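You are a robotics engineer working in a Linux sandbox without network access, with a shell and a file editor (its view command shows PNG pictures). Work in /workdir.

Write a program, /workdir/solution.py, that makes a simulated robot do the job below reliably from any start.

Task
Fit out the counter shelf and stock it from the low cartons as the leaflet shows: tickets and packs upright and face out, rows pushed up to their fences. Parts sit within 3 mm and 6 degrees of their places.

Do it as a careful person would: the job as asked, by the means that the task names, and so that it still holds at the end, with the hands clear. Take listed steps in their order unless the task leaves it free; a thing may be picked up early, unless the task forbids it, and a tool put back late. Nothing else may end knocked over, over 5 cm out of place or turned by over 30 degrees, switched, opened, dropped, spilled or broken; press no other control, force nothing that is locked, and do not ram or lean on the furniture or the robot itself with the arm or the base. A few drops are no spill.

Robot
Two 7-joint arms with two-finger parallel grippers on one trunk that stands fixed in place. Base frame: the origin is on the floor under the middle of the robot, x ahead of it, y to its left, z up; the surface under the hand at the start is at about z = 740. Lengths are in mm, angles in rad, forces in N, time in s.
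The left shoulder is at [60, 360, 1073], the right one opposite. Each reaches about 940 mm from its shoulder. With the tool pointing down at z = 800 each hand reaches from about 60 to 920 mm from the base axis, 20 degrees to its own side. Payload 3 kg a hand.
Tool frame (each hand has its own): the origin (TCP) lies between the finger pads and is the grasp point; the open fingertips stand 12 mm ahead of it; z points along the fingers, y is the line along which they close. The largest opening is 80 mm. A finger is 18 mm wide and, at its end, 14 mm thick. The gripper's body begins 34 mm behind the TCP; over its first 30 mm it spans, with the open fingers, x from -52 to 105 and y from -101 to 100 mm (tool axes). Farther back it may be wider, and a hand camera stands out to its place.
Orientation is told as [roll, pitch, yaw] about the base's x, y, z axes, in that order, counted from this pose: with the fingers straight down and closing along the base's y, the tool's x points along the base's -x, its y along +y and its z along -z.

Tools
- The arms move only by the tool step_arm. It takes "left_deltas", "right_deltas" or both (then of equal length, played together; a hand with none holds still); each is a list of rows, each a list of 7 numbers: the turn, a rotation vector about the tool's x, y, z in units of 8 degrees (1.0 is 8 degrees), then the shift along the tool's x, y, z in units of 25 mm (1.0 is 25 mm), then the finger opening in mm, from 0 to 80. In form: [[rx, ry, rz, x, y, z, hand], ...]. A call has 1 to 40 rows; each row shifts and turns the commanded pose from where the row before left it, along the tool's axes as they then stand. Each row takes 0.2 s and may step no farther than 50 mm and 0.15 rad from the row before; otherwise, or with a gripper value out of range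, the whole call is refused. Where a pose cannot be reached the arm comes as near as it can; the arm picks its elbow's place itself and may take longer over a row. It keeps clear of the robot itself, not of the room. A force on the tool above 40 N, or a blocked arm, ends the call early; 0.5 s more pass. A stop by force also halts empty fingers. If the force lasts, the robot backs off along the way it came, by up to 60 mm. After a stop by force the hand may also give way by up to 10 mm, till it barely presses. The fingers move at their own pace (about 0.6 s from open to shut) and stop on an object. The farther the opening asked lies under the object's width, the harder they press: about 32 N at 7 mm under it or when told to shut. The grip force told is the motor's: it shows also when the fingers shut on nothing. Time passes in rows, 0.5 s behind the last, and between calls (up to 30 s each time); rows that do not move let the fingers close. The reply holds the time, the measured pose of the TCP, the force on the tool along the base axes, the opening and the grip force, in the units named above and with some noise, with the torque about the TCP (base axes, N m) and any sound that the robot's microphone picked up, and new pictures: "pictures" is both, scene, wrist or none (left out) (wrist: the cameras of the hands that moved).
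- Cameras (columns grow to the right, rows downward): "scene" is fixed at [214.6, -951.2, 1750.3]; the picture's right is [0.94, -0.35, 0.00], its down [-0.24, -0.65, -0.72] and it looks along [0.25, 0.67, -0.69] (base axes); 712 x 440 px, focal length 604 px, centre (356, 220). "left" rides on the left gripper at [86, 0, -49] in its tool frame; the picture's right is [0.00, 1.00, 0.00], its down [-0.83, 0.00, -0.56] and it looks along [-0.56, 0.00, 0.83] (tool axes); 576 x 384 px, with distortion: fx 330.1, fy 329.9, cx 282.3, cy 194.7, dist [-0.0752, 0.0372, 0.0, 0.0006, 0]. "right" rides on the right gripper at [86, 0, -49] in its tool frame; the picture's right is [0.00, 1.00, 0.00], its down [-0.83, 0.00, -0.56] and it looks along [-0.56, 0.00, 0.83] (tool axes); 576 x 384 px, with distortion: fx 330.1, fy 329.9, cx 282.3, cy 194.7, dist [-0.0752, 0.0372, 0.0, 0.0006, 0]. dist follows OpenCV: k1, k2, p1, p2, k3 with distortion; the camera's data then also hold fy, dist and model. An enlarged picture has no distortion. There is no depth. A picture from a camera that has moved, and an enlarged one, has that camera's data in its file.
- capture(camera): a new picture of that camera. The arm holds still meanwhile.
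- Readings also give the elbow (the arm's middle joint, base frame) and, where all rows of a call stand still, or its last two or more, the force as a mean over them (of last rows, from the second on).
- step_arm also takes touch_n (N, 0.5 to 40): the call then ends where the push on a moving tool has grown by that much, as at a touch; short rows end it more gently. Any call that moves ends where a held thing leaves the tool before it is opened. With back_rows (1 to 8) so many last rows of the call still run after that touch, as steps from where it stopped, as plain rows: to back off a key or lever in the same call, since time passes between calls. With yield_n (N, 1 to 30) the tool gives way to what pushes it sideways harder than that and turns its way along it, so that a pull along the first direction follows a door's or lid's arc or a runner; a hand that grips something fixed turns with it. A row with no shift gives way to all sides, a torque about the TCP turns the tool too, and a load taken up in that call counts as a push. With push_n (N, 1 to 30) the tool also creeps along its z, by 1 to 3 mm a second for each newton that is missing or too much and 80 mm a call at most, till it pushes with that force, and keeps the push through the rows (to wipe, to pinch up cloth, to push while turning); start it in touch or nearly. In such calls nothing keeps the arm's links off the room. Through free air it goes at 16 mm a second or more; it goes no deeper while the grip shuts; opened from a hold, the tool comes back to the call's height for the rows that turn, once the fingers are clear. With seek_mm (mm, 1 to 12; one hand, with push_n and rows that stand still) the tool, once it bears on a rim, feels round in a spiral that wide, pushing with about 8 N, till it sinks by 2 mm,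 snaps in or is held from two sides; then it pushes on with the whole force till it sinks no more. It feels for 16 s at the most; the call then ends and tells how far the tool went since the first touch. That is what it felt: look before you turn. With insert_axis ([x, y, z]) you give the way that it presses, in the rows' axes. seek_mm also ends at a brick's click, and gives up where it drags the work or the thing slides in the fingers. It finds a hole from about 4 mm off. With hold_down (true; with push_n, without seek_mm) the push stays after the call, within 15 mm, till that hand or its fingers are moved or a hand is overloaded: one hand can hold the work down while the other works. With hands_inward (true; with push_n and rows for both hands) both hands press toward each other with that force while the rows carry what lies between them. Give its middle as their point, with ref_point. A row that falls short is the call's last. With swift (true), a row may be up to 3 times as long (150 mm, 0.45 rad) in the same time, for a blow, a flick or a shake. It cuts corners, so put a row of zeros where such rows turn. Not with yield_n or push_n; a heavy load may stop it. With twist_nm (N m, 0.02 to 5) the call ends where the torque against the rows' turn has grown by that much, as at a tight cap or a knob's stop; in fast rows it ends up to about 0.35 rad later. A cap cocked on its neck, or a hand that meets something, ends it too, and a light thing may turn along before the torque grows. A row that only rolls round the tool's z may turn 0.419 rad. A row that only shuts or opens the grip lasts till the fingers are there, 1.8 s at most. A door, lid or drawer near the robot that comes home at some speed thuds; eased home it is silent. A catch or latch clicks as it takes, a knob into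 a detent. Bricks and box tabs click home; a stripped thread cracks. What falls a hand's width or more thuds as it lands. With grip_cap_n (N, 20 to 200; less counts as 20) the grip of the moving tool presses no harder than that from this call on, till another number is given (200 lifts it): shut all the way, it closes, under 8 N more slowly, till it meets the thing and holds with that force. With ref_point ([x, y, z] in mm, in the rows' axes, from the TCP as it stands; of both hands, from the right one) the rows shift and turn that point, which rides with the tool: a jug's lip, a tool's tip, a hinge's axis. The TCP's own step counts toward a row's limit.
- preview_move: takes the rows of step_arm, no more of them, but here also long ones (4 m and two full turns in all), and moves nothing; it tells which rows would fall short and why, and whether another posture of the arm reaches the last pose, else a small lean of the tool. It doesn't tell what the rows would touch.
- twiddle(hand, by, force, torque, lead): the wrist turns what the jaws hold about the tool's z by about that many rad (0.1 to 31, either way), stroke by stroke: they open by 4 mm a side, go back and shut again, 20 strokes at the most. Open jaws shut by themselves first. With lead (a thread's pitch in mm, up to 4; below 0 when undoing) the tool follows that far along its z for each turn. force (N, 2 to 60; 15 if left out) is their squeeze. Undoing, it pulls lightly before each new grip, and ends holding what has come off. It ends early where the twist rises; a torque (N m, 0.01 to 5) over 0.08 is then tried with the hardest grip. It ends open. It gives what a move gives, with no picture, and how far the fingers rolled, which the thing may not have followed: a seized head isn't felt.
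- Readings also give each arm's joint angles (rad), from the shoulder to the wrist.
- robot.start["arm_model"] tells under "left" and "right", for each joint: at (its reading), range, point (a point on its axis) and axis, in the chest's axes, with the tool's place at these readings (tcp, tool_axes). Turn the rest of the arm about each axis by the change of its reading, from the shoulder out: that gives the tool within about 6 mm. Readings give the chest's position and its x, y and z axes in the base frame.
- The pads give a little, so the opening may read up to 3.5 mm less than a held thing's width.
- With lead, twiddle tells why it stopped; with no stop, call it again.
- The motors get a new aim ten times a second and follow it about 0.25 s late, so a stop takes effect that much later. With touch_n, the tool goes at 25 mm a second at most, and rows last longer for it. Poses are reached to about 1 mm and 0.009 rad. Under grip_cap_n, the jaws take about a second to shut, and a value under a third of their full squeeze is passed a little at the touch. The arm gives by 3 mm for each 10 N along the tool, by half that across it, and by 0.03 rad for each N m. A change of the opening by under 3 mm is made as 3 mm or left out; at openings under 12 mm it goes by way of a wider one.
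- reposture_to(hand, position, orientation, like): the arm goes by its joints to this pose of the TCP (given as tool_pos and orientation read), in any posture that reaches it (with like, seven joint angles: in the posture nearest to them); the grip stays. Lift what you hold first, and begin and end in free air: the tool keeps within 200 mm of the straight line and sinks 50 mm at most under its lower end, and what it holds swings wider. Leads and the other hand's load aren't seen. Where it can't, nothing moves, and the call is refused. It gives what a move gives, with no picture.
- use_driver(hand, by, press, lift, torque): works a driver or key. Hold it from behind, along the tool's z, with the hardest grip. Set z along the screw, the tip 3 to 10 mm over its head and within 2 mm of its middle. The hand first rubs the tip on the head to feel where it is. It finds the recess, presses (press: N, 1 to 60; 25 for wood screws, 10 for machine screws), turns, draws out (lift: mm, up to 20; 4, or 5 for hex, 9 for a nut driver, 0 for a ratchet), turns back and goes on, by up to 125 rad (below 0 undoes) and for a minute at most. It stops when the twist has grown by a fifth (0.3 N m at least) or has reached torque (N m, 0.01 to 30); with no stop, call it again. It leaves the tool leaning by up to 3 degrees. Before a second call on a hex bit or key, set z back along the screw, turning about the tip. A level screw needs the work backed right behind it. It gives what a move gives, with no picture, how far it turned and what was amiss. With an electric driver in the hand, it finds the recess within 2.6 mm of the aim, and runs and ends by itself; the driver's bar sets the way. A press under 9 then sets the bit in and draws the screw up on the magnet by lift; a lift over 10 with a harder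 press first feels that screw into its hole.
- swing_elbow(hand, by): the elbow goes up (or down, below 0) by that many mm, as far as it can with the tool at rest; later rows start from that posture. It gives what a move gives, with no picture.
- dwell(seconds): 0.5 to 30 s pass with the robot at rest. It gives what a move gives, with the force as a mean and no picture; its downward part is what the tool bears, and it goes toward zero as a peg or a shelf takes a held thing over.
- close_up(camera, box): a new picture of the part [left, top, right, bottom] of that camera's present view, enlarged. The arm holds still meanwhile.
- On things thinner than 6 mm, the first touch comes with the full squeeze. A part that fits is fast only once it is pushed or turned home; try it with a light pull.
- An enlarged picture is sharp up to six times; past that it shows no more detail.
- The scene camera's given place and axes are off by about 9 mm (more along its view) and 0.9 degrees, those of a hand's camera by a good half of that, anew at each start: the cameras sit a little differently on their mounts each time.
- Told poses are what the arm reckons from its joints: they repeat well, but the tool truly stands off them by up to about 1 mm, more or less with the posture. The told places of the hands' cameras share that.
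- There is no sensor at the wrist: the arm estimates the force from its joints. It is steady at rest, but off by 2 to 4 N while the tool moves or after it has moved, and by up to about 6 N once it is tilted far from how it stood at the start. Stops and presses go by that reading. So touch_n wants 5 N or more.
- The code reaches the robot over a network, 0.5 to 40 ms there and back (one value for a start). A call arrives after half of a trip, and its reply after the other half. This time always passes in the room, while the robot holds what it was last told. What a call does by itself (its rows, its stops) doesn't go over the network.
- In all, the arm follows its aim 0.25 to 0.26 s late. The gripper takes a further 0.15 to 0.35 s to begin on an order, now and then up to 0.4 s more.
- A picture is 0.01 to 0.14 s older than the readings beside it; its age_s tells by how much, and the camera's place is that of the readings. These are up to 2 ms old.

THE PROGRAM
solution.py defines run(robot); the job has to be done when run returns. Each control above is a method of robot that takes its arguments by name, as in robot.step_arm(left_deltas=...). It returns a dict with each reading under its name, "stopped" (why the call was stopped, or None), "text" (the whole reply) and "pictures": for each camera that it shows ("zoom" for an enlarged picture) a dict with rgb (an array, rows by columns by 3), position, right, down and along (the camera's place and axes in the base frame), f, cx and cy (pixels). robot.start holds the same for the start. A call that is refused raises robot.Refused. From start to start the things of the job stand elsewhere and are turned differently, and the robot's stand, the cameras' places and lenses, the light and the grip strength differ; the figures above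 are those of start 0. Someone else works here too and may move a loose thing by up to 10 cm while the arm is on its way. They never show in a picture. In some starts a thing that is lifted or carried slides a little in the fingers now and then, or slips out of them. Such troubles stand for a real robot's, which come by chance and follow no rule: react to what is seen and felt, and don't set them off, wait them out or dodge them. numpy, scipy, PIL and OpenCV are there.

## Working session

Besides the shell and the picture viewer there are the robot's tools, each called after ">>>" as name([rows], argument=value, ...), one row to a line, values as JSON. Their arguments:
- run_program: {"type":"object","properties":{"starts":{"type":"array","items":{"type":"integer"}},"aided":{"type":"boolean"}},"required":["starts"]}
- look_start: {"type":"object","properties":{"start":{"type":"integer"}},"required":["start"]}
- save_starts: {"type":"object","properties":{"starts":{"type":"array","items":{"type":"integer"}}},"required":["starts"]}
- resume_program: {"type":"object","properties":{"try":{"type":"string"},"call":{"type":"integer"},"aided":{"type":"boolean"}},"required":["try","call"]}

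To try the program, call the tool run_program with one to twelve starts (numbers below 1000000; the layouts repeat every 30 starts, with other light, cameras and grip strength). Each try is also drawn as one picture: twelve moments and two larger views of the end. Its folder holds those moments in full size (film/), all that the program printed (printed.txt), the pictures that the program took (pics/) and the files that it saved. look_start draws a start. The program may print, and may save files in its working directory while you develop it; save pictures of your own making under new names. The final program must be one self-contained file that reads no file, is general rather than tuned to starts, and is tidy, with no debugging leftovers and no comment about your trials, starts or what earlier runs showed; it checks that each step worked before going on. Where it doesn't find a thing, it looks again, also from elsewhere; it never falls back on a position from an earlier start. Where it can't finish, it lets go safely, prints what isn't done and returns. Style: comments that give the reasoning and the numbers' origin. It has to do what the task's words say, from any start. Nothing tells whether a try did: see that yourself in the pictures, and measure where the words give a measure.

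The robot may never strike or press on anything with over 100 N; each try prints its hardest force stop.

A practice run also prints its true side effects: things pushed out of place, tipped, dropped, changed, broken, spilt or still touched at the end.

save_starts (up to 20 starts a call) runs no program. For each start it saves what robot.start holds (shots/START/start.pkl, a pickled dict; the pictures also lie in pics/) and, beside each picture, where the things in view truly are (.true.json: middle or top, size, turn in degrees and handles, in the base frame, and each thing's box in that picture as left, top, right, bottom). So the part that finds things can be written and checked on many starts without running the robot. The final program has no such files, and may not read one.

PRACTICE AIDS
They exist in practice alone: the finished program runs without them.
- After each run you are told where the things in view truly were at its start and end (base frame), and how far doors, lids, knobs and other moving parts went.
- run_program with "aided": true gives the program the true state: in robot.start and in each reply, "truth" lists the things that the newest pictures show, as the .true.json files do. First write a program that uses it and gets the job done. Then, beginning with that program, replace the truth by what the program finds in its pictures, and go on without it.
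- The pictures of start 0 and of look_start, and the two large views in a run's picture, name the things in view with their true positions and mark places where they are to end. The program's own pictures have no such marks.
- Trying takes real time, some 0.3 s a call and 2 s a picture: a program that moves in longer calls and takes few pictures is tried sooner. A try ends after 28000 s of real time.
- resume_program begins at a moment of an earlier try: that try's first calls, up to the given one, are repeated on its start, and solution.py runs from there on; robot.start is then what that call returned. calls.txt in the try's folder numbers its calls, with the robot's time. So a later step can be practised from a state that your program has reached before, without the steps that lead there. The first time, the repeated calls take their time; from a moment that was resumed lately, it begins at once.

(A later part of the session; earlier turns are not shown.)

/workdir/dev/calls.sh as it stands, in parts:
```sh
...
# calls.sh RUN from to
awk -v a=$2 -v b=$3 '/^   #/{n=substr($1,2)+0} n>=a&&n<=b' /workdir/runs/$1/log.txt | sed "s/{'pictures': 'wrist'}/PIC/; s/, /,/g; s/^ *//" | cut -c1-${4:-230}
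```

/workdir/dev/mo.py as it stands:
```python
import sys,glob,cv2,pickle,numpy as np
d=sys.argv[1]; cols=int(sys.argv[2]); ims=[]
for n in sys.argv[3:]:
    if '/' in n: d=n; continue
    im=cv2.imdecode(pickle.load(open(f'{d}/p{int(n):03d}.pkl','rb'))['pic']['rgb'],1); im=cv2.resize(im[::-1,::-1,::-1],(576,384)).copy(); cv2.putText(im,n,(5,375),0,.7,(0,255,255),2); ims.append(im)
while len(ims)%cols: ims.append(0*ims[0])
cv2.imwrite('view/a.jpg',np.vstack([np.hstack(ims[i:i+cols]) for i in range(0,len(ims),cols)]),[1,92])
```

>>> run_program(starts=[11,20,16,30,40,4], aided=true)

```text
start 11: the program ran to its end; ended at 451 s after 220 calls; force stops 0; side effects: none; picture: runs/020_start11/film.png
truly, at the start (base frame, mm): lane divider middle [517.0, 238.0, 774.0], turned -93.0 degrees; lane divider middle [507.0, 38.0, 774.0], turned -93.0 degrees; lane divider middle [548.0, 236.0, 774.0], turned -93.0 degrees; lane divider middle [538.0, 36.0, 774.0], turned -93.0 degrees; long front fence middle [488.0, 288.0, 767.0], turned -93.0 degrees; blue price ticket middle [443.0, 16.0, 771.0], turned -93.0 degrees; short front fence middle [481.0, 139.0, 767.0], turned -93.0 degrees; yellow price ticket middle [456.0, 266.0, 771.0], turned -93.0 degrees; long front fence middle [473.0, -10.0, 767.0], turned -93.0 degrees; purple price ticket middle [450.0, 141.0, 771.0], turned -93.0 degrees; lavender wipes pack middle [593.0, 481.0, 787.0], turned -76.0 degrees; pocket wipes pack middle [654.0, 495.0, 777.0], turned -79.0 degrees; travel wipes pack middle [716.0, 508.0, 776.0], turned -76.0 degrees; lavender wipes pack middle [777.0, 522.0, 787.0], turned 102.0 degrees; pocket wipes pack middle [838.0, 536.0, 777.0], turned -75.0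 degrees; travel wipes pack middle [533.0, -187.0, 776.0], turned -92.0 degrees
truly, at the end (base frame, mm): lane divider middle [692.0, 354.0, 784.0], turned 0.0 degrees; lane divider middle [692.0, 94.0, 784.0], turned 0.0 degrees; lane divider middle [692.0, 206.0, 784.0], turned 0.0 degrees; lane divider middle [693.0, -54.0, 784.0], turned 180.0 degrees; long front fence middle [616.0, 280.0, 777.0], turned -90.0 degrees; blue price ticket middle [589.0, 281.0, 782.0], turned -90.0 degrees; short front fence middle [615.0, 151.0, 777.0], turned -90.0 degrees; yellow price ticket middle [482.0, 260.0, 757.0], turned -90.0 degrees; long front fence middle [615.0, 21.0, 777.0], turned -90.0 degrees; purple price ticket middle [458.0, 140.0, 771.0], turned -91.0 degrees; lavender wipes pack middle [593.0, 481.0, 787.0], turned -76.0 degrees; pocket wipes pack middle [654.0, 495.0, 777.0], turned -79.0 degrees; travel wipes pack middle [716.0, 508.0, 776.0], turned -76.0 degrees; lavender wipes pack middle [777.0, 522.0, 787.0], turned 102.0 degrees; pocket wipes pack middle [838.0, 536.0, 777.0], turned -75.0 degrees; travel wipes pack middle [533.0, -187.0, 776.0], turned -92.0 degrees
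204 yellow ticket [-27.3, 0.0] it slipped out of the fingers
  SLIP 204 yellow ticket [460. 264. 877.] -> [482.0, 260.0, 757.0] -90.0 tilt 90 [756.0, 759.0]

start 20: the program ran to its end; ended at 759 s after 365 calls; force stops 0; side effects: none; picture: runs/020_start20/film.png
truly, at the start (base frame, mm): lane divider middle [360.0, 32.0, 774.0], turned -90.0 degrees; lane divider middle [362.0, -168.0, 774.0], turned -90.0 degrees; lane divider middle [391.0, 32.0, 774.0], turned -90.0 degrees; lane divider middle [393.0, -168.0, 774.0], turned -90.0 degrees; long front fence middle [329.0, 81.0, 767.0], turned -90.0 degrees; blue price ticket middle [300.0, -193.0, 771.0], turned -90.0 degrees; short front fence middle [330.0, -68.0, 767.0], turned -90.0 degrees; yellow price ticket middle [298.0, 57.0, 771.0], turned -90.0 degrees; long front fence middle [331.0, -217.0, 767.0], turned -90.0 degrees; purple price ticket middle [299.0, -68.0, 771.0], turned -90.0 degrees; lavender wipes pack middle [341.0, 309.0, 787.0], turned -89.0 degrees; pocket wipes pack middle [404.0, 308.0, 777.0], turned -92.0 degrees; travel wipes pack middle [467.0, 308.0, 776.0], turned -89.0 degrees; lavender wipes pack middle [530.0, 307.0, 787.0], turned 89.0 degrees; pocket wipes pack middle [593.0, 306.0, 777.0], turned -88.0 degrees; travel wipes pack middle [345.0, -397.0, 776.0], turned -87.0 degrees
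truly, at the end (base frame, mm): lane divider middle [543.0, 6.0, 784.0], turned 0.0 degrees; lane divider middle [543.0, -105.0, 784.0], turned -180.0 degrees; lane divider middle [543.0, 154.0, 784.0], turned 0.0 degrees; lane divider middle [542.0, -254.0, 784.0], turned -180.0 degrees; long front fence middle [464.0, 81.0, 777.0], turned -90.0 degrees; blue price ticket middle [440.0, 80.0, 781.0], turned -90.0 degrees; yellow price ticket middle [440.0, -50.0, 781.0], turned -90.0 degrees; long front fence middle [465.0, -180.0, 777.0], turned -90.0 degrees; purple price ticket middle [440.0, -180.0, 782.0], turned -90.0 degrees; lavender wipes pack middle [341.0, 309.0, 787.0], turned -89.0 degrees; pocket wipes pack middle [404.0, 308.0, 777.0], turned -92.0 degrees; travel wipes pack middle [522.0, 80.0, 800.0], turned -90.0 degrees; lavender wipes pack middle [530.0, 307.0, 787.0], turned 89.0 degrees; pocket wipes pack middle [593.0, 306.0, 777.0], turned -88.0 degrees; travel wipes pack middle [345.0, -397.0, 776.0], turned -87.0 degrees; lavender wipes pack middle [408.0, -395.0, 787.0], turned -90.0 degrees
270 travel pack [130.0, 1, 3] the left arm does not reach [ 300. -397.  869.]
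301 travel pack [130.0, 2, 3] the left arm does not reach [ 300. -397.  869.]
314 travel pack [130.0, 2, 3] the left arm does not reach [ 300. -397.  869.]
331 travel pack [130.0, 2, 3] the left arm does not reach [ 300. -398.  869.]
344 travel pack [130.0, 2, 3] the left arm does not reach [ 300. -397.  869.]
363 travel pack [130.0, 2, 3] the left arm does not reach [ 300. -397.  869.]

start 16: the program ran to its end; ended at 970 s after 474 calls; force stops 0; side effects: none; picture: runs/020_start16/film.png
truly, at the start (base frame, mm): lane divider middle [344.0, 145.0, 774.0], turned -86.0 degrees; lane divider middle [357.0, -54.0, 774.0], turned -86.0 degrees; lane divider middle [374.0, 147.0, 774.0], turned -86.0 degrees; lane divider middle [388.0, -52.0, 774.0], turned -86.0 degrees; long front fence middle [309.0, 192.0, 767.0], turned -86.0 degrees; blue price ticket middle [297.0, -84.0, 771.0], turned -86.0 degrees; short front fence middle [320.0, 43.0, 767.0], turned -86.0 degrees; yellow price ticket middle [280.0, 166.0, 771.0], turned -86.0 degrees; long front fence middle [330.0, -105.0, 767.0], turned -86.0 degrees; purple price ticket middle [289.0, 41.0, 771.0], turned -86.0 degrees; lavender wipes pack middle [341.0, 452.0, 787.0], turned -104.0 degrees; pocket wipes pack middle [402.0, 435.0, 777.0], turned -107.0 degrees; travel wipes pack middle [463.0, 418.0, 776.0], turned -104.0 degrees; lavender wipes pack middle [523.0, 401.0, 787.0], turned 74.0 degrees; pocket wipes pack middle [584.0, 384.0, 777.0], turned -103.0 degrees; travel wipes pack middle [304.0, -281.0, 776.0], turned -89.0 degrees
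truly, at the end (base frame, mm): lane divider middle [543.0, 106.0, 784.0], turned 0.0 degrees; lane divider middle [543.0, -154.0, 784.0], turned 180.0 degrees; lane divider middle [542.0, 254.0, 784.0], turned 0.0 degrees; lane divider middle [541.0, -6.0, 784.0], turned 180.0 degrees; long front fence middle [464.0, 180.0, 777.0], turned -90.0 degrees; blue price ticket middle [440.0, 180.0, 781.0], turned -90.0 degrees; short front fence middle [466.0, 50.0, 777.0], turned -90.0 degrees; yellow price ticket middle [441.0, 51.0, 782.0], turned -90.0 degrees; long front fence middle [466.0, -80.0, 777.0], turned -90.0 degrees; purple price ticket middle [440.0, -80.0, 781.0], turned -90.0 degrees; lavender wipes pack middle [341.0, 452.0, 787.0], turned -104.0 degrees; pocket wipes pack middle [402.0, 435.0, 777.0], turned -107.0 degrees; travel wipes pack middle [574.0, 179.0, 800.0], turned -90.0 degrees; lavender wipes pack middle [523.0, 401.0, 787.0], turned 74.0 degrees; pocket wipes pack middle [584.0, 384.0, 777.0], turned -103.0 degrees; travel wipes pack middle [520.0, 180.0, 800.0], turned -90.0 degrees
320 travel pack [130.0, 2, 3] the fingers did not get behind the row
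358 travel pack [130.0, 2, 3] it was not found
398 travel pack [130.0, 2, 3] it was not found
436 travel pack [130.0, 2, 3] it was not found
472 travel pack [130.0, 2, 3] it was not found

start 30: the program crashed; ended at 193 s after 85 calls; force stops 0; side effects: lanes divider is still touched; picture: runs/020_start30/film.png
truly, at the start (base frame, mm): lane divider middle [515.0, 76.0, 774.0], turned -90.0 degrees; lane divider middle [513.0, -124.0, 774.0], turned -90.0 degrees; lane divider middle [546.0, 76.0, 774.0], turned -90.0 degrees; lane divider middle [544.0, -124.0, 774.0], turned -90.0 degrees; long front fence middle [484.0, 125.0, 767.0], turned -90.0 degrees; blue price ticket middle [451.0, -149.0, 771.0], turned -90.0 degrees; short front fence middle [483.0, -24.0, 767.0], turned -90.0 degrees; yellow price ticket middle [453.0, 101.0, 771.0], turned -90.0 degrees; long front fence middle [482.0, -173.0, 767.0], turned -90.0 degrees; purple price ticket middle [452.0, -24.0, 771.0], turned -90.0 degrees; lavender wipes pack middle [527.0, 381.0, 787.0], turned -98.0 degrees; pocket wipes pack middle [589.0, 370.0, 777.0], turned -102.0 degrees; travel wipes pack middle [651.0, 359.0, 776.0], turned -99.0 degrees; lavender wipes pack middle [713.0, 349.0, 787.0], turned 79.0 degrees; pocket wipes pack middle [775.0, 338.0, 777.0], turned -98.0 degrees; travel wipes pack middle [486.0, -354.0, 776.0], turned -90.0 degrees
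truly, at the end (base frame, mm): lane divider middle [693.0, 204.0, 784.0], turned 0.0 degrees; lane divider middle [516.0, -122.0, 774.0], turned -90.0 degrees; lane divider middle [691.0, 57.0, 784.0], turned 0.0 degrees; lane divider middle [547.0, -128.0, 775.0], turned -89.0 degrees; long front fence middle [483.0, 127.0, 767.0], turned -90.0 degrees; blue price ticket middle [454.0, -147.0, 771.0], turned -90.0 degrees; short front fence middle [484.0, -22.0, 767.0], turned -89.0 degrees; yellow price ticket middle [452.0, 102.0, 771.0], turned -89.0 degrees; long front fence middle [485.0, -171.0, 767.0], turned -90.0 degrees; purple price ticket middle [453.0, -23.0, 771.0], turned -90.0 degrees; travel wipes pack middle [651.0, 359.0, 776.0], turned -99.0 degrees; lavender wipes pack middle [713.0, 349.0, 787.0], turned 79.0 degrees; pocket wipes pack middle [775.0, 338.0, 777.0], turned -98.0 degrees; travel wipes pack middle [675.0, -361.0, 776.0], turned -93.0 degrees; lavender wipes pack middle [738.0, -363.0, 787.0], turned -90.0 degrees; slotted board middle [500.0, -22.0, 748.0], turned -90.0 degrees
77 divider [75.0, -56.0] it did not go into its slot
Traceback (most recent call last):
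  File "solution.py", line 1014, in run
    step(kind, *where)
    ~~~~^^^^^^^^^^^^^^
  File "solution.py", line 897, in fit
    slot_in(arm, place)
    ~~~~~~~^^^^^^^^^^^^
  File "solution.py", line 772, in slot_in
    raise Trouble("it did not go into its slot")
<run_path>.Trouble: it did not go into its slot

During handling of the above exception, another exception occurred:

Traceback (most recent call last):
  File "solution.py", line 1101, in run
    def run(robot): _run(Spy(robot))
                    ~~~~^^^^^^^^^^^^
  File "solution.py", line 1033, in run
    Job(robot).run()
    ~~~~~~~~~~~~~~^^
  File "solution.py", line 1024, in run
    put_back(arm)
    ~~~~~~~~^^^^^
  File "solution.py", line 784, in put_back
    slot_in(arm, home)
    ~~~~~~~^^^^^^^^^^^
  File "solution.py", line 772, in slot_in
    raise Trouble("it did not go into its slot")
<run_path>.Trouble: it did not go into its slot

start 40: the program crashed; ended at 393 s after 179 calls; force stops 0; side effects: lanes fence lilac is still touched; picture: runs/020_start40/film.png
truly, at the start (base frame, mm): lane divider middle [345.0, 155.0, 774.0], turned -90.0 degrees; lane divider middle [344.0, -45.0, 774.0], turned -90.0 degrees; lane divider middle [376.0, 155.0, 774.0], turned -90.0 degrees; lane divider middle [375.0, -45.0, 774.0], turned -90.0 degrees; long front fence middle [315.0, 204.0, 767.0], turned -90.0 degrees; blue price ticket middle [282.0, -70.0, 771.0], turned -90.0 degrees; short front fence middle [314.0, 55.0, 767.0], turned -90.0 degrees; yellow price ticket middle [284.0, 180.0, 771.0], turned -90.0 degrees; long front fence middle [313.0, -94.0, 767.0], turned -90.0 degrees; purple price ticket middle [283.0, 55.0, 771.0], turned -90.0 degrees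; lavender wipes pack middle [327.0, 393.0, 787.0], turned -76.0 degrees; pocket wipes pack middle [388.0, 406.0, 777.0], turned -80.0 degrees; travel wipes pack middle [450.0, 420.0, 776.0], turned -77.0 degrees; lavender wipes pack middle [512.0, 433.0, 787.0], turned 101.0 degrees; pocket wipes pack middle [573.0, 446.0, 777.0], turned -76.0 degrees; travel wipes pack middle [332.0, -290.0, 776.0], turned -92.0 degrees
truly, at the end (base frame, mm): lane divider middle [542.0, 254.0, 784.0], turned 0.0 degrees; lane divider middle [542.0, -6.0, 784.0], turned -180.0 degrees; lane divider middle [542.0, 106.0, 784.0], turned 0.0 degrees; lane divider middle [541.0, -154.0, 784.0], turned -180.0 degrees; long front fence middle [466.0, 181.0, 777.0], turned -90.0 degrees; blue price ticket middle [283.0, -66.0, 771.0], turned -91.0 degrees; short front fence middle [465.0, 50.0, 778.0], turned -90.0 degrees; yellow price ticket middle [286.0, 183.0, 771.0], turned -91.0 degrees; long front fence middle [312.0, -97.0, 770.0], turned -91.0 degrees; purple price ticket middle [281.0, 58.0, 771.0], turned -91.0 degrees; lavender wipes pack middle [327.0, 393.0, 787.0], turned -76.0 degrees; pocket wipes pack middle [388.0, 406.0, 777.0], turned -80.0 degrees; travel wipes pack middle [450.0, 420.0, 776.0], turned -77.0 degrees; lavender wipes pack middle [512.0, 433.0, 787.0], turned 101.0 degrees; pocket wipes pack middle [458.0, -298.0, 777.0], turned 88.0 degrees; travel wipes pack middle [521.0, -302.0, 776.0], turned -94.0 degrees
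171 long fence [-2.1, -130.0] it did not go into its slot
Traceback (most recent call last):
  File "solution.py", line 1014, in run
    step(kind, *where)
    ~~~~^^^^^^^^^^^^^^
  File "solution.py", line 897, in fit
    slot_in(arm, place)
    ~~~~~~~^^^^^^^^^^^^
  File "solution.py", line 772, in slot_in
    raise Trouble("it did not go into its slot")
<run_path>.Trouble: it did not go into its slot

During handling of the above exception, another exception occurred:

Traceback (most recent call last):
  File "solution.py", line 1101, in run
    def run(robot): _run(Spy(robot))
                    ~~~~^^^^^^^^^^^^
  File "solution.py", line 1033, in run
    Job(robot).run()
    ~~~~~~~~~~~~~~^^
  File "solution.py", line 1024, in run
    put_back(arm)
    ~~~~~~~~^^^^^
  File "solution.py", line 784, in put_back
    slot_in(arm, home)
    ~~~~~~~^^^^^^^^^^^
  File "solution.py", line 772, in slot_in
    raise Trouble("it did not go into its slot")
<run_path>.Trouble: it did not go into its slot

start 4: the program crashed; ended at 537 s after 269 calls; force stops 0; side effects: none; picture: runs/020_start4/film.png
truly, at the start (base frame, mm): lane divider middle [363.0, 100.0, 774.0], turned -90.0 degrees; lane divider middle [363.0, -100.0, 774.0], turned -90.0 degrees; lane divider middle [394.0, 100.0, 774.0], turned -90.0 degrees; lane divider middle [394.0, -100.0, 774.0], turned -90.0 degrees; long front fence middle [332.0, 149.0, 767.0], turned -90.0 degrees; blue price ticket middle [301.0, -125.0, 771.0], turned -90.0 degrees; short front fence middle [332.0, 0.0, 767.0], turned -90.0 degrees; yellow price ticket middle [301.0, 125.0, 771.0], turned -90.0 degrees; long front fence middle [332.0, -149.0, 767.0], turned -90.0 degrees; purple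 price ticket middle [301.0, 0.0, 771.0], turned -90.0 degrees; lavender wipes pack middle [386.0, 331.0, 787.0], turned -76.0 degrees; pocket wipes pack middle [448.0, 344.0, 777.0], turned -79.0 degrees; travel wipes pack middle [509.0, 358.0, 776.0], turned -76.0 degrees; lavender wipes pack middle [571.0, 372.0, 787.0], turned 102.0 degrees; pocket wipes pack middle [632.0, 386.0, 777.0], turned -75.0 degrees; travel wipes pack middle [354.0, -328.0, 776.0], turned -91.0 degrees
truly, at the end (base frame, mm): lane divider middle [541.0, 56.0, 784.0], turned 0.0 degrees; lane divider middle [543.0, -56.0, 784.0], turned 180.0 degrees; lane divider middle [542.0, 204.0, 784.0], turned 0.0 degrees; lane divider middle [543.0, -204.0, 784.0], turned -180.0 degrees; long front fence middle [465.0, 130.0, 777.0], turned -90.0 degrees; blue price ticket middle [440.0, 130.0, 782.0], turned -90.0 degrees; short front fence middle [465.0, 1.0, 777.0], turned -90.0 degrees; yellow price ticket middle [440.0, 1.0, 781.0], turned -90.0 degrees; long front fence middle [464.0, -129.0, 777.0], turned -90.0 degrees; purple price ticket middle [442.0, -130.0, 781.0], turned -90.0 degrees; lavender wipes pack middle [386.0, 331.0, 787.0], turned -76.0 degrees; pocket wipes pack middle [448.0, 344.0, 777.0], turned -79.0 degrees; travel wipes pack middle [509.0, 358.0, 776.0], turned -76.0 degrees; lavender wipes pack middle [571.0, 372.0, 787.0], turned 102.0 degrees; pocket wipes pack middle [632.0, 386.0, 777.0], turned -75.0 degrees; travel wipes pack middle [354.0, -328.0, 776.0], turned -91.0 degrees
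267 travel pack [130.0, 1, 3] the left arm does not reach [ 316. -326.  877.]
Traceback (most recent call last):
  File "solution.py", line 1014, in run
    step(kind, *where)
    ~~~~^^^^^^^^^^^^^^
  File "solution.py", line 964, in stock
    arm = self.fetch(kind, spot)
  File "solution.py", line 871, in fetch
    frame = inspect(self.use(arm), kind, frame)
  File "solution.py", line 697, in inspect
    picture = arm.look_down(frame.origin + VIEW_HEIGHT * UP, wrap(frame.yaw, np.pi))
  File "solution.py", line 289, in look_down
    self.move(*([goal] if near else self.way_to(goal)))
    ~~~~~~~~~^^^^^^^^^^^^^^^^^^^^^^^^^^^^^^^^^^^^^^^^^^
  File "solution.py", line 243, in move
    raise Trouble(f"the {self.name} arm does not reach {poses[-1].origin.round()}")
<run_path>.Trouble: the left arm does not reach [ 316. -326.  877.]

During handling of the above exception, another exception occurred:

Traceback (most recent call last):
  File "solution.py", line 1101, in run
    def run(robot): _run(Spy(robot))
                    ~~~~^^^^^^^^^^^^
  File "solution.py", line 1033, in run
    Job(robot).run()
    ~~~~~~~~~~~~~~^^
  File "solution.py", line 1026, in run
    let_go(arm)
    ~~~~~~^^^^^
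  File "solution.py", line 744, in let_go
    arm.move(arm.pose.shifted(42 * UP), pace=7)
    ~~~~~~~~^^^^^^^^^^^^^^^^^^^^^^^^^^^^^^^^^^^
  File "solution.py", line 243, in move
    raise Trouble(f"the {self.name} arm does not reach {poses[-1].origin.round()}")
<run_path>.Trouble: the left arm does not reach [ 316. -318.  943.]
```

```bash
cd /workdir; sed -i 's/| sed "s/| sed "s\/; the commanded pose.*\/\/; s\/head pan.*\\]\/\/; s\/the force on the tool changed by as much as was asked\/TOUCH\/; s/' dev/calls.sh; cat dev/calls.sh; dev/calls.sh 020_start20 270 270 400; dev/calls.sh 020_start4 267 269 400; dev/calls.sh 020_start16 316 320 300;  dev/calls.sh 020_start30 68 85 300; dev/calls.sh 020_start40 162 179 300
```

```text
#!/bin/sh
# calls.sh RUN from to
awk -v a=$2 -v b=$3 '/^   #/{n=substr($1,2)+0} n>=a&&n<=b' /workdir/runs/$1/log.txt | sed "s/; the commanded pose.*//; s/head pan.*\]//; s/the force on the tool changed by as much as was asked/TOUCH/; s/{'pictures': 'wrist'}/PIC/; s/, /,/g; s/^ *//" | cut -c1-${4:-230}
#270 t553.6 l n25 [311.6,-274.5,915.5] [-0.004,0.529,-2.782] F[-0.5,2.5,-1.9] w79.9/80 g0.0  left hand out of reach,approached as far as the arm can: row 22 (row 22: the arm would meet the other arm; short by 34.0 mm and 0.07 rad)
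TROUBLE the left arm does not reach [ 300. -397.  869.]
#267 t534.0 l n24 [317.0,-317.9,900.5] [-0.004,0.592,-3.114] F[-0.8,-1.3,-0.1] w80.0/80 g0.1  left hand out of reach,approached as far as the arm can: row 23 (row 23: the arm would meet the other arm; short by 7.0 mm and 0.017 rad)
TROUBLE the left arm does not reach [ 316. -326.  877.]
#268 t535.7 l n2 [317.0,-317.9,900.5] [-0.004,0.592,-3.114] F[-0.8,-1.3,-0.1] w80.0/80 g0.1  
#269 t537.4 l n7 [316.9,-319.0,912.9] [-0.004,0.592,-3.115] F[-1.5,-0.4,-0.6] w80.0/80 g0.1  left hand out of reach,approached as far as the arm can: row 3 (row 3: the arm would meet the other arm; short by 5.0 mm and 0.0 rad)
#316 t670.1 l n7 [573.8,180.2,867.5] [0.0,-0.005,-1.569] F[0.6,-1.1,-0.2] w38.9/39 g0.0  
#317 t672.0 l n7 [525.3,131.3,906.0] [-0.003,0.6,-1.578] F[-0.2,0.8,-1.7] w79.9/80 g0.0  
#318 t672.7 l n1 [525.4,131.3,905.9] [-0.003,0.599,-1.578] F[-0.2,0.8,-1.7] w79.9/80 g0.0 PIC 
row 318 0.6 [0.03 0.78 0.  ] 1.2
row 318 0.55 [-1.63  1.13  0.  ] 0.3
row 318 0.47 [-2.08 -1.07  0.  ] -1.7
LANE [('tra',[106.4,127.6,32.0],-90.0,0),('tra',[52.4,128.7,32.0],-90.0,0)]
#319 t678.0 l n17 [604.0,180.7,862.5] [-0.001,0.138,0.001] F[0.5,0.2,-0.1] w52.1/52 g0.0  
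#320 t681.3 l n3 [603.4,179.1,806.3] [-0.001,0.135,0.002] F[-2.1,0.4,1.3] w52.1/52 g0.0 {'touch_n': 8} stopped in row 3 (left hand): TOUCH
TROUBLE the fingers did not get behind the row
#68 t144.8 r n4 [544.5,-138.5,802.7] [-0.005,-0.002,1.562] F[-0.4,0.1,-0.5] w4.0/0 g30.9  
#69 t145.9 r n3 [543.5,-138.4,869.7] [-0.005,0.0,1.562] F[-0.8,0.3,-1.5] w4.0/0 g31.2  
#70 t148.9 r n12 [671.8,-54.7,869.6] [0.0,0.002,0.012] F[-1.9,-1.4,0.0] w4.0/0 g31.1  
#71 t151.2 r n1 [672.0,-56.0,824.6] [0.004,-0.002,0.0] F[-0.4,0.9,0.0] w4.0/0 g31.3 {'touch_n': 8} 
#72 t151.9 r n1 [672.1,-55.8,824.6] [0.004,-0.002,0.0] F[-0.9,0.4,0.1] w4.0/0 g30.9 PIC 
HELD carried 72 divider [ 0.02 -2.2  -8.18] tilt 0
#73 t153.2 r n1 [676.0,-56.1,817.6] [0.004,-0.002,0.0] F[-1.7,-0.1,1.3] w4.0/0 g31.1 {'touch_n': 7} stopped in row 1 (right hand): TOUCH
touch [-1.74  0.04 19.59]
#74 t161.0 r n3 [680.1,-56.9,812.4] [0.005,0.052,0.001] F[-1.3,1.2,-1.1] w4.0/0 g30.3 {'push_n': 8,'seek_mm': 3} the right tool went since the first touch: [3.6,-1.0,-4.2] stopped in row 3 (right hand): it sank and bears again,or is held from two sides
SEEK [ 2.36 -0.76 14.39]
#75 t161.9 r n2 [680.3,-55.6,812.9] [0.002,0.054,-0.002] F[-4.8,-1.8,-0.7] w4.0/0 g31.0  
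#76 t163.1 r n3 [680.0,-57.2,814.8] [0.009,0.052,0.002] F[-1.6,2.4,-2.1] w4.0/0 g31.2  
#77 t163.8 r n1 [680.2,-57.0,814.1] [0.007,0.052,0.002] F[-3.2,1.4,-1.0] w4.0/0 g31.3  
INSLOT [np.float64(-1.800173395357869),np.float64(2.3919210349844184),np.float64(1.3975763646527277)]
TROUBLE it did not go into its slot
#78 t164.9 r n3 [680.1,-58.3,868.0] [0.003,0.054,0.0] F[-0.2,-0.5,-1.6] w4.0/0 g31.3  
#79 t168.1 r n13 [544.8,-139.0,869.3] [-0.004,0.003,1.567] F[0.8,0.5,-1.3] w4.0/0 g31.2  
#80 t171.2 r n2 [544.8,-139.0,804.0] [-0.004,-0.009,1.572] F[-0.7,0.0,2.2] w4.0/0 g30.7 {'touch_n': 7} 
#81 t172.9 r n10 [545.4,-139.0,797.0] [-0.004,-0.009,1.571] F[-0.4,-0.3,0.5] w4.0/0 g31.0 {'touch_n': 5.5} stopped in row 6 (right hand): TOUCH
touch [0.93 0.11 8.58]
#82 t190.1 r n3 [546.5,-141.2,795.5] [-0.011,0.0,1.583] F[2.8,0.7,7.3] w4.0/0 g31.0 {'push_n': 8,'seek_mm': 3} the right tool went since the first touch: [0.7,-2.4,-0.4]
SEEK [ 2.03 -2.09  7.08]
#83 t191.0 r n2 [543.3,-141.7,795.2] [-0.003,-0.002,1.571] F[3.7,0.7,2.5] w4.0/0 g31.1  
#84 t192.5 r n5 [546.8,-141.0,795.6] [-0.005,0.004,1.581] F[-1.6,-1.4,1.0] w4.0/0 g30.8  
#85 t193.2 r n1 [546.7,-141.0,796.1] [-0.011,-0.002,1.583] F[-1.5,-0.6,-2.0] w4.0/0 g30.8  
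INSLOT [np.float64(-3.730611699416151),np.float64(1.6076723062518559),np.float64(1.5251377402672825)]
#162 t347.7 r n3 [310.3,-105.8,856.9] [-0.002,-0.002,1.56] F[0.3,1.4,-0.8] w2.5/0 g26.0  
#163 t349.8 r n8 [464.7,-90.3,857.0] [0.0,0.0,1.571] F[-0.5,0.7,-0.4] w2.5/0 g25.8  
#164 t352.1 r n1 [465.5,-91.3,812.9] [0.0,-0.002,1.571] F[0.4,1.1,-0.6] w2.5/0 g26.2 {'touch_n': 8} 
#165 t352.8 r n1 [465.4,-91.4,812.9] [0.0,0.0,1.571] F[0.2,0.8,-0.6] w2.5/0 g26.0 PIC 
HELD carried 165 long fence [-0.77 -0.45 -7.37] tilt 0
#166 t353.9 r n1 [465.5,-91.1,800.2] [0.0,-0.002,1.571] F[0.9,1.2,-1.1] w2.5/0 g25.9 {'touch_n': 7} 
#167 t355.4 r n10 [465.2,-91.3,793.9] [0.0,-0.002,1.571] F[0.4,0.6,-1.2] w2.5/0 g25.7 {'touch_n': 5.5} stopped in row 5 (right hand): TOUCH
touch [0.18 0.11 8.58]
#168 t361.9 r n3 [463.9,-91.5,793.8] [-0.021,-0.005,1.569] F[0.8,1.0,0.7] w2.5/0 g26.0 {'push_n': 8,'seek_mm': 3} the right tool went since the first touch: [-1.6,-0.1,0.1] stopped in row 3 (right hand): it sank and bears again,or is held from two sides
SEEK [-1.12 -0.09  8.48]
#169 t362.9 r n2 [463.3,-91.5,794.9] [-0.028,-0.007,1.569] F[5.9,0.6,-0.8] w2.5/0 g26.4  
#170 t364.0 r n3 [464.1,-91.4,795.6] [-0.014,-0.002,1.569] F[-0.2,2.1,-0.9] w2.5/0 g26.2  
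#171 t364.7 r n1 [463.9,-91.5,795.4] [-0.021,-0.005,1.569] F[1.1,0.4,0.0] w2.5/0 g26.0  
INSLOT [np.float64(-5.881389564101817),np.float64(0.22040575470983162),np.float64(-1.0994762969733778)]
TROUBLE it did not go into its slot
#172 t365.8 r n3 [463.8,-92.3,856.9] [-0.021,-0.005,1.569] F[1.0,0.2,0.4] w2.5/0 g25.7  
#173 t367.9 r n8 [310.7,-105.1,857.1] [-0.002,0.0,1.565] F[-0.1,1.3,0.5] w2.5/0 g26.0  
#174 t371.1 r n2 [310.3,-105.3,791.0] [0.002,-0.005,1.557] F[-0.1,0.8,-0.3] w2.5/0 g26.0 {'touch_n': 7} 
#175 t372.7 r n10 [310.8,-105.2,784.3] [0.002,-0.005,1.557] F[1.8,0.8,-0.5] w2.5/0 g26.5 {'touch_n': 5.5} stopped in row 6 (right hand): TOUCH
touch [0.37 0.22 8.28]
#176 t389.8 r n3 [311.3,-107.7,784.1] [0.002,0.0,1.555] F[1.2,0.4,7.5] w2.5/0 g26.1 {'push_n': 8,'seek_mm': 3} the right tool went since the first touch: [0.7,-2.9,0.0]
SEEK [ 0.87 -2.28  8.08]
#177 t390.7 r n2 [308.7,-108.4,783.9] [0.002,0.0,1.553] F[2.2,1.3,6.2] w2.5/0 g25.7  
#178 t392.1 r n4 [312.9,-107.3,784.6] [0.004,0.0,1.559] F[0.9,1.2,0.4] w2.5/0 g26.3  
#179 t393.0 r n2 [311.7,-108.1,786.1] [0.004,0.0,1.557] F[1.3,0.8,-0.5] w2.5/0 g26.1  
INSLOT [np.float64(-2.169049247790486),np.float64(-0.8816165593333849),np.float64(-1.2891178901130864)]
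```

```bash
cd /workdir && grep -h 'HELD carried' runs/020_*/log.txt | awk '{print}' | tr -s ' ' | cut -c13-70 | paste - - | column -t -s$'\t' | head -30; python3 dev/mo.py runs/020_start30 3 72 runs/020_start40 165 $(grep 'HELD carried' runs/020_start40/log.txt | awk '{print $3}' | sed -n '4p;5p') runs/020_start4 $(grep 'HELD carried' runs/020_start4/log.txt | awk '{print $3}' | sed -n '8p;9p')
```

```text
bash: column: command not found
```

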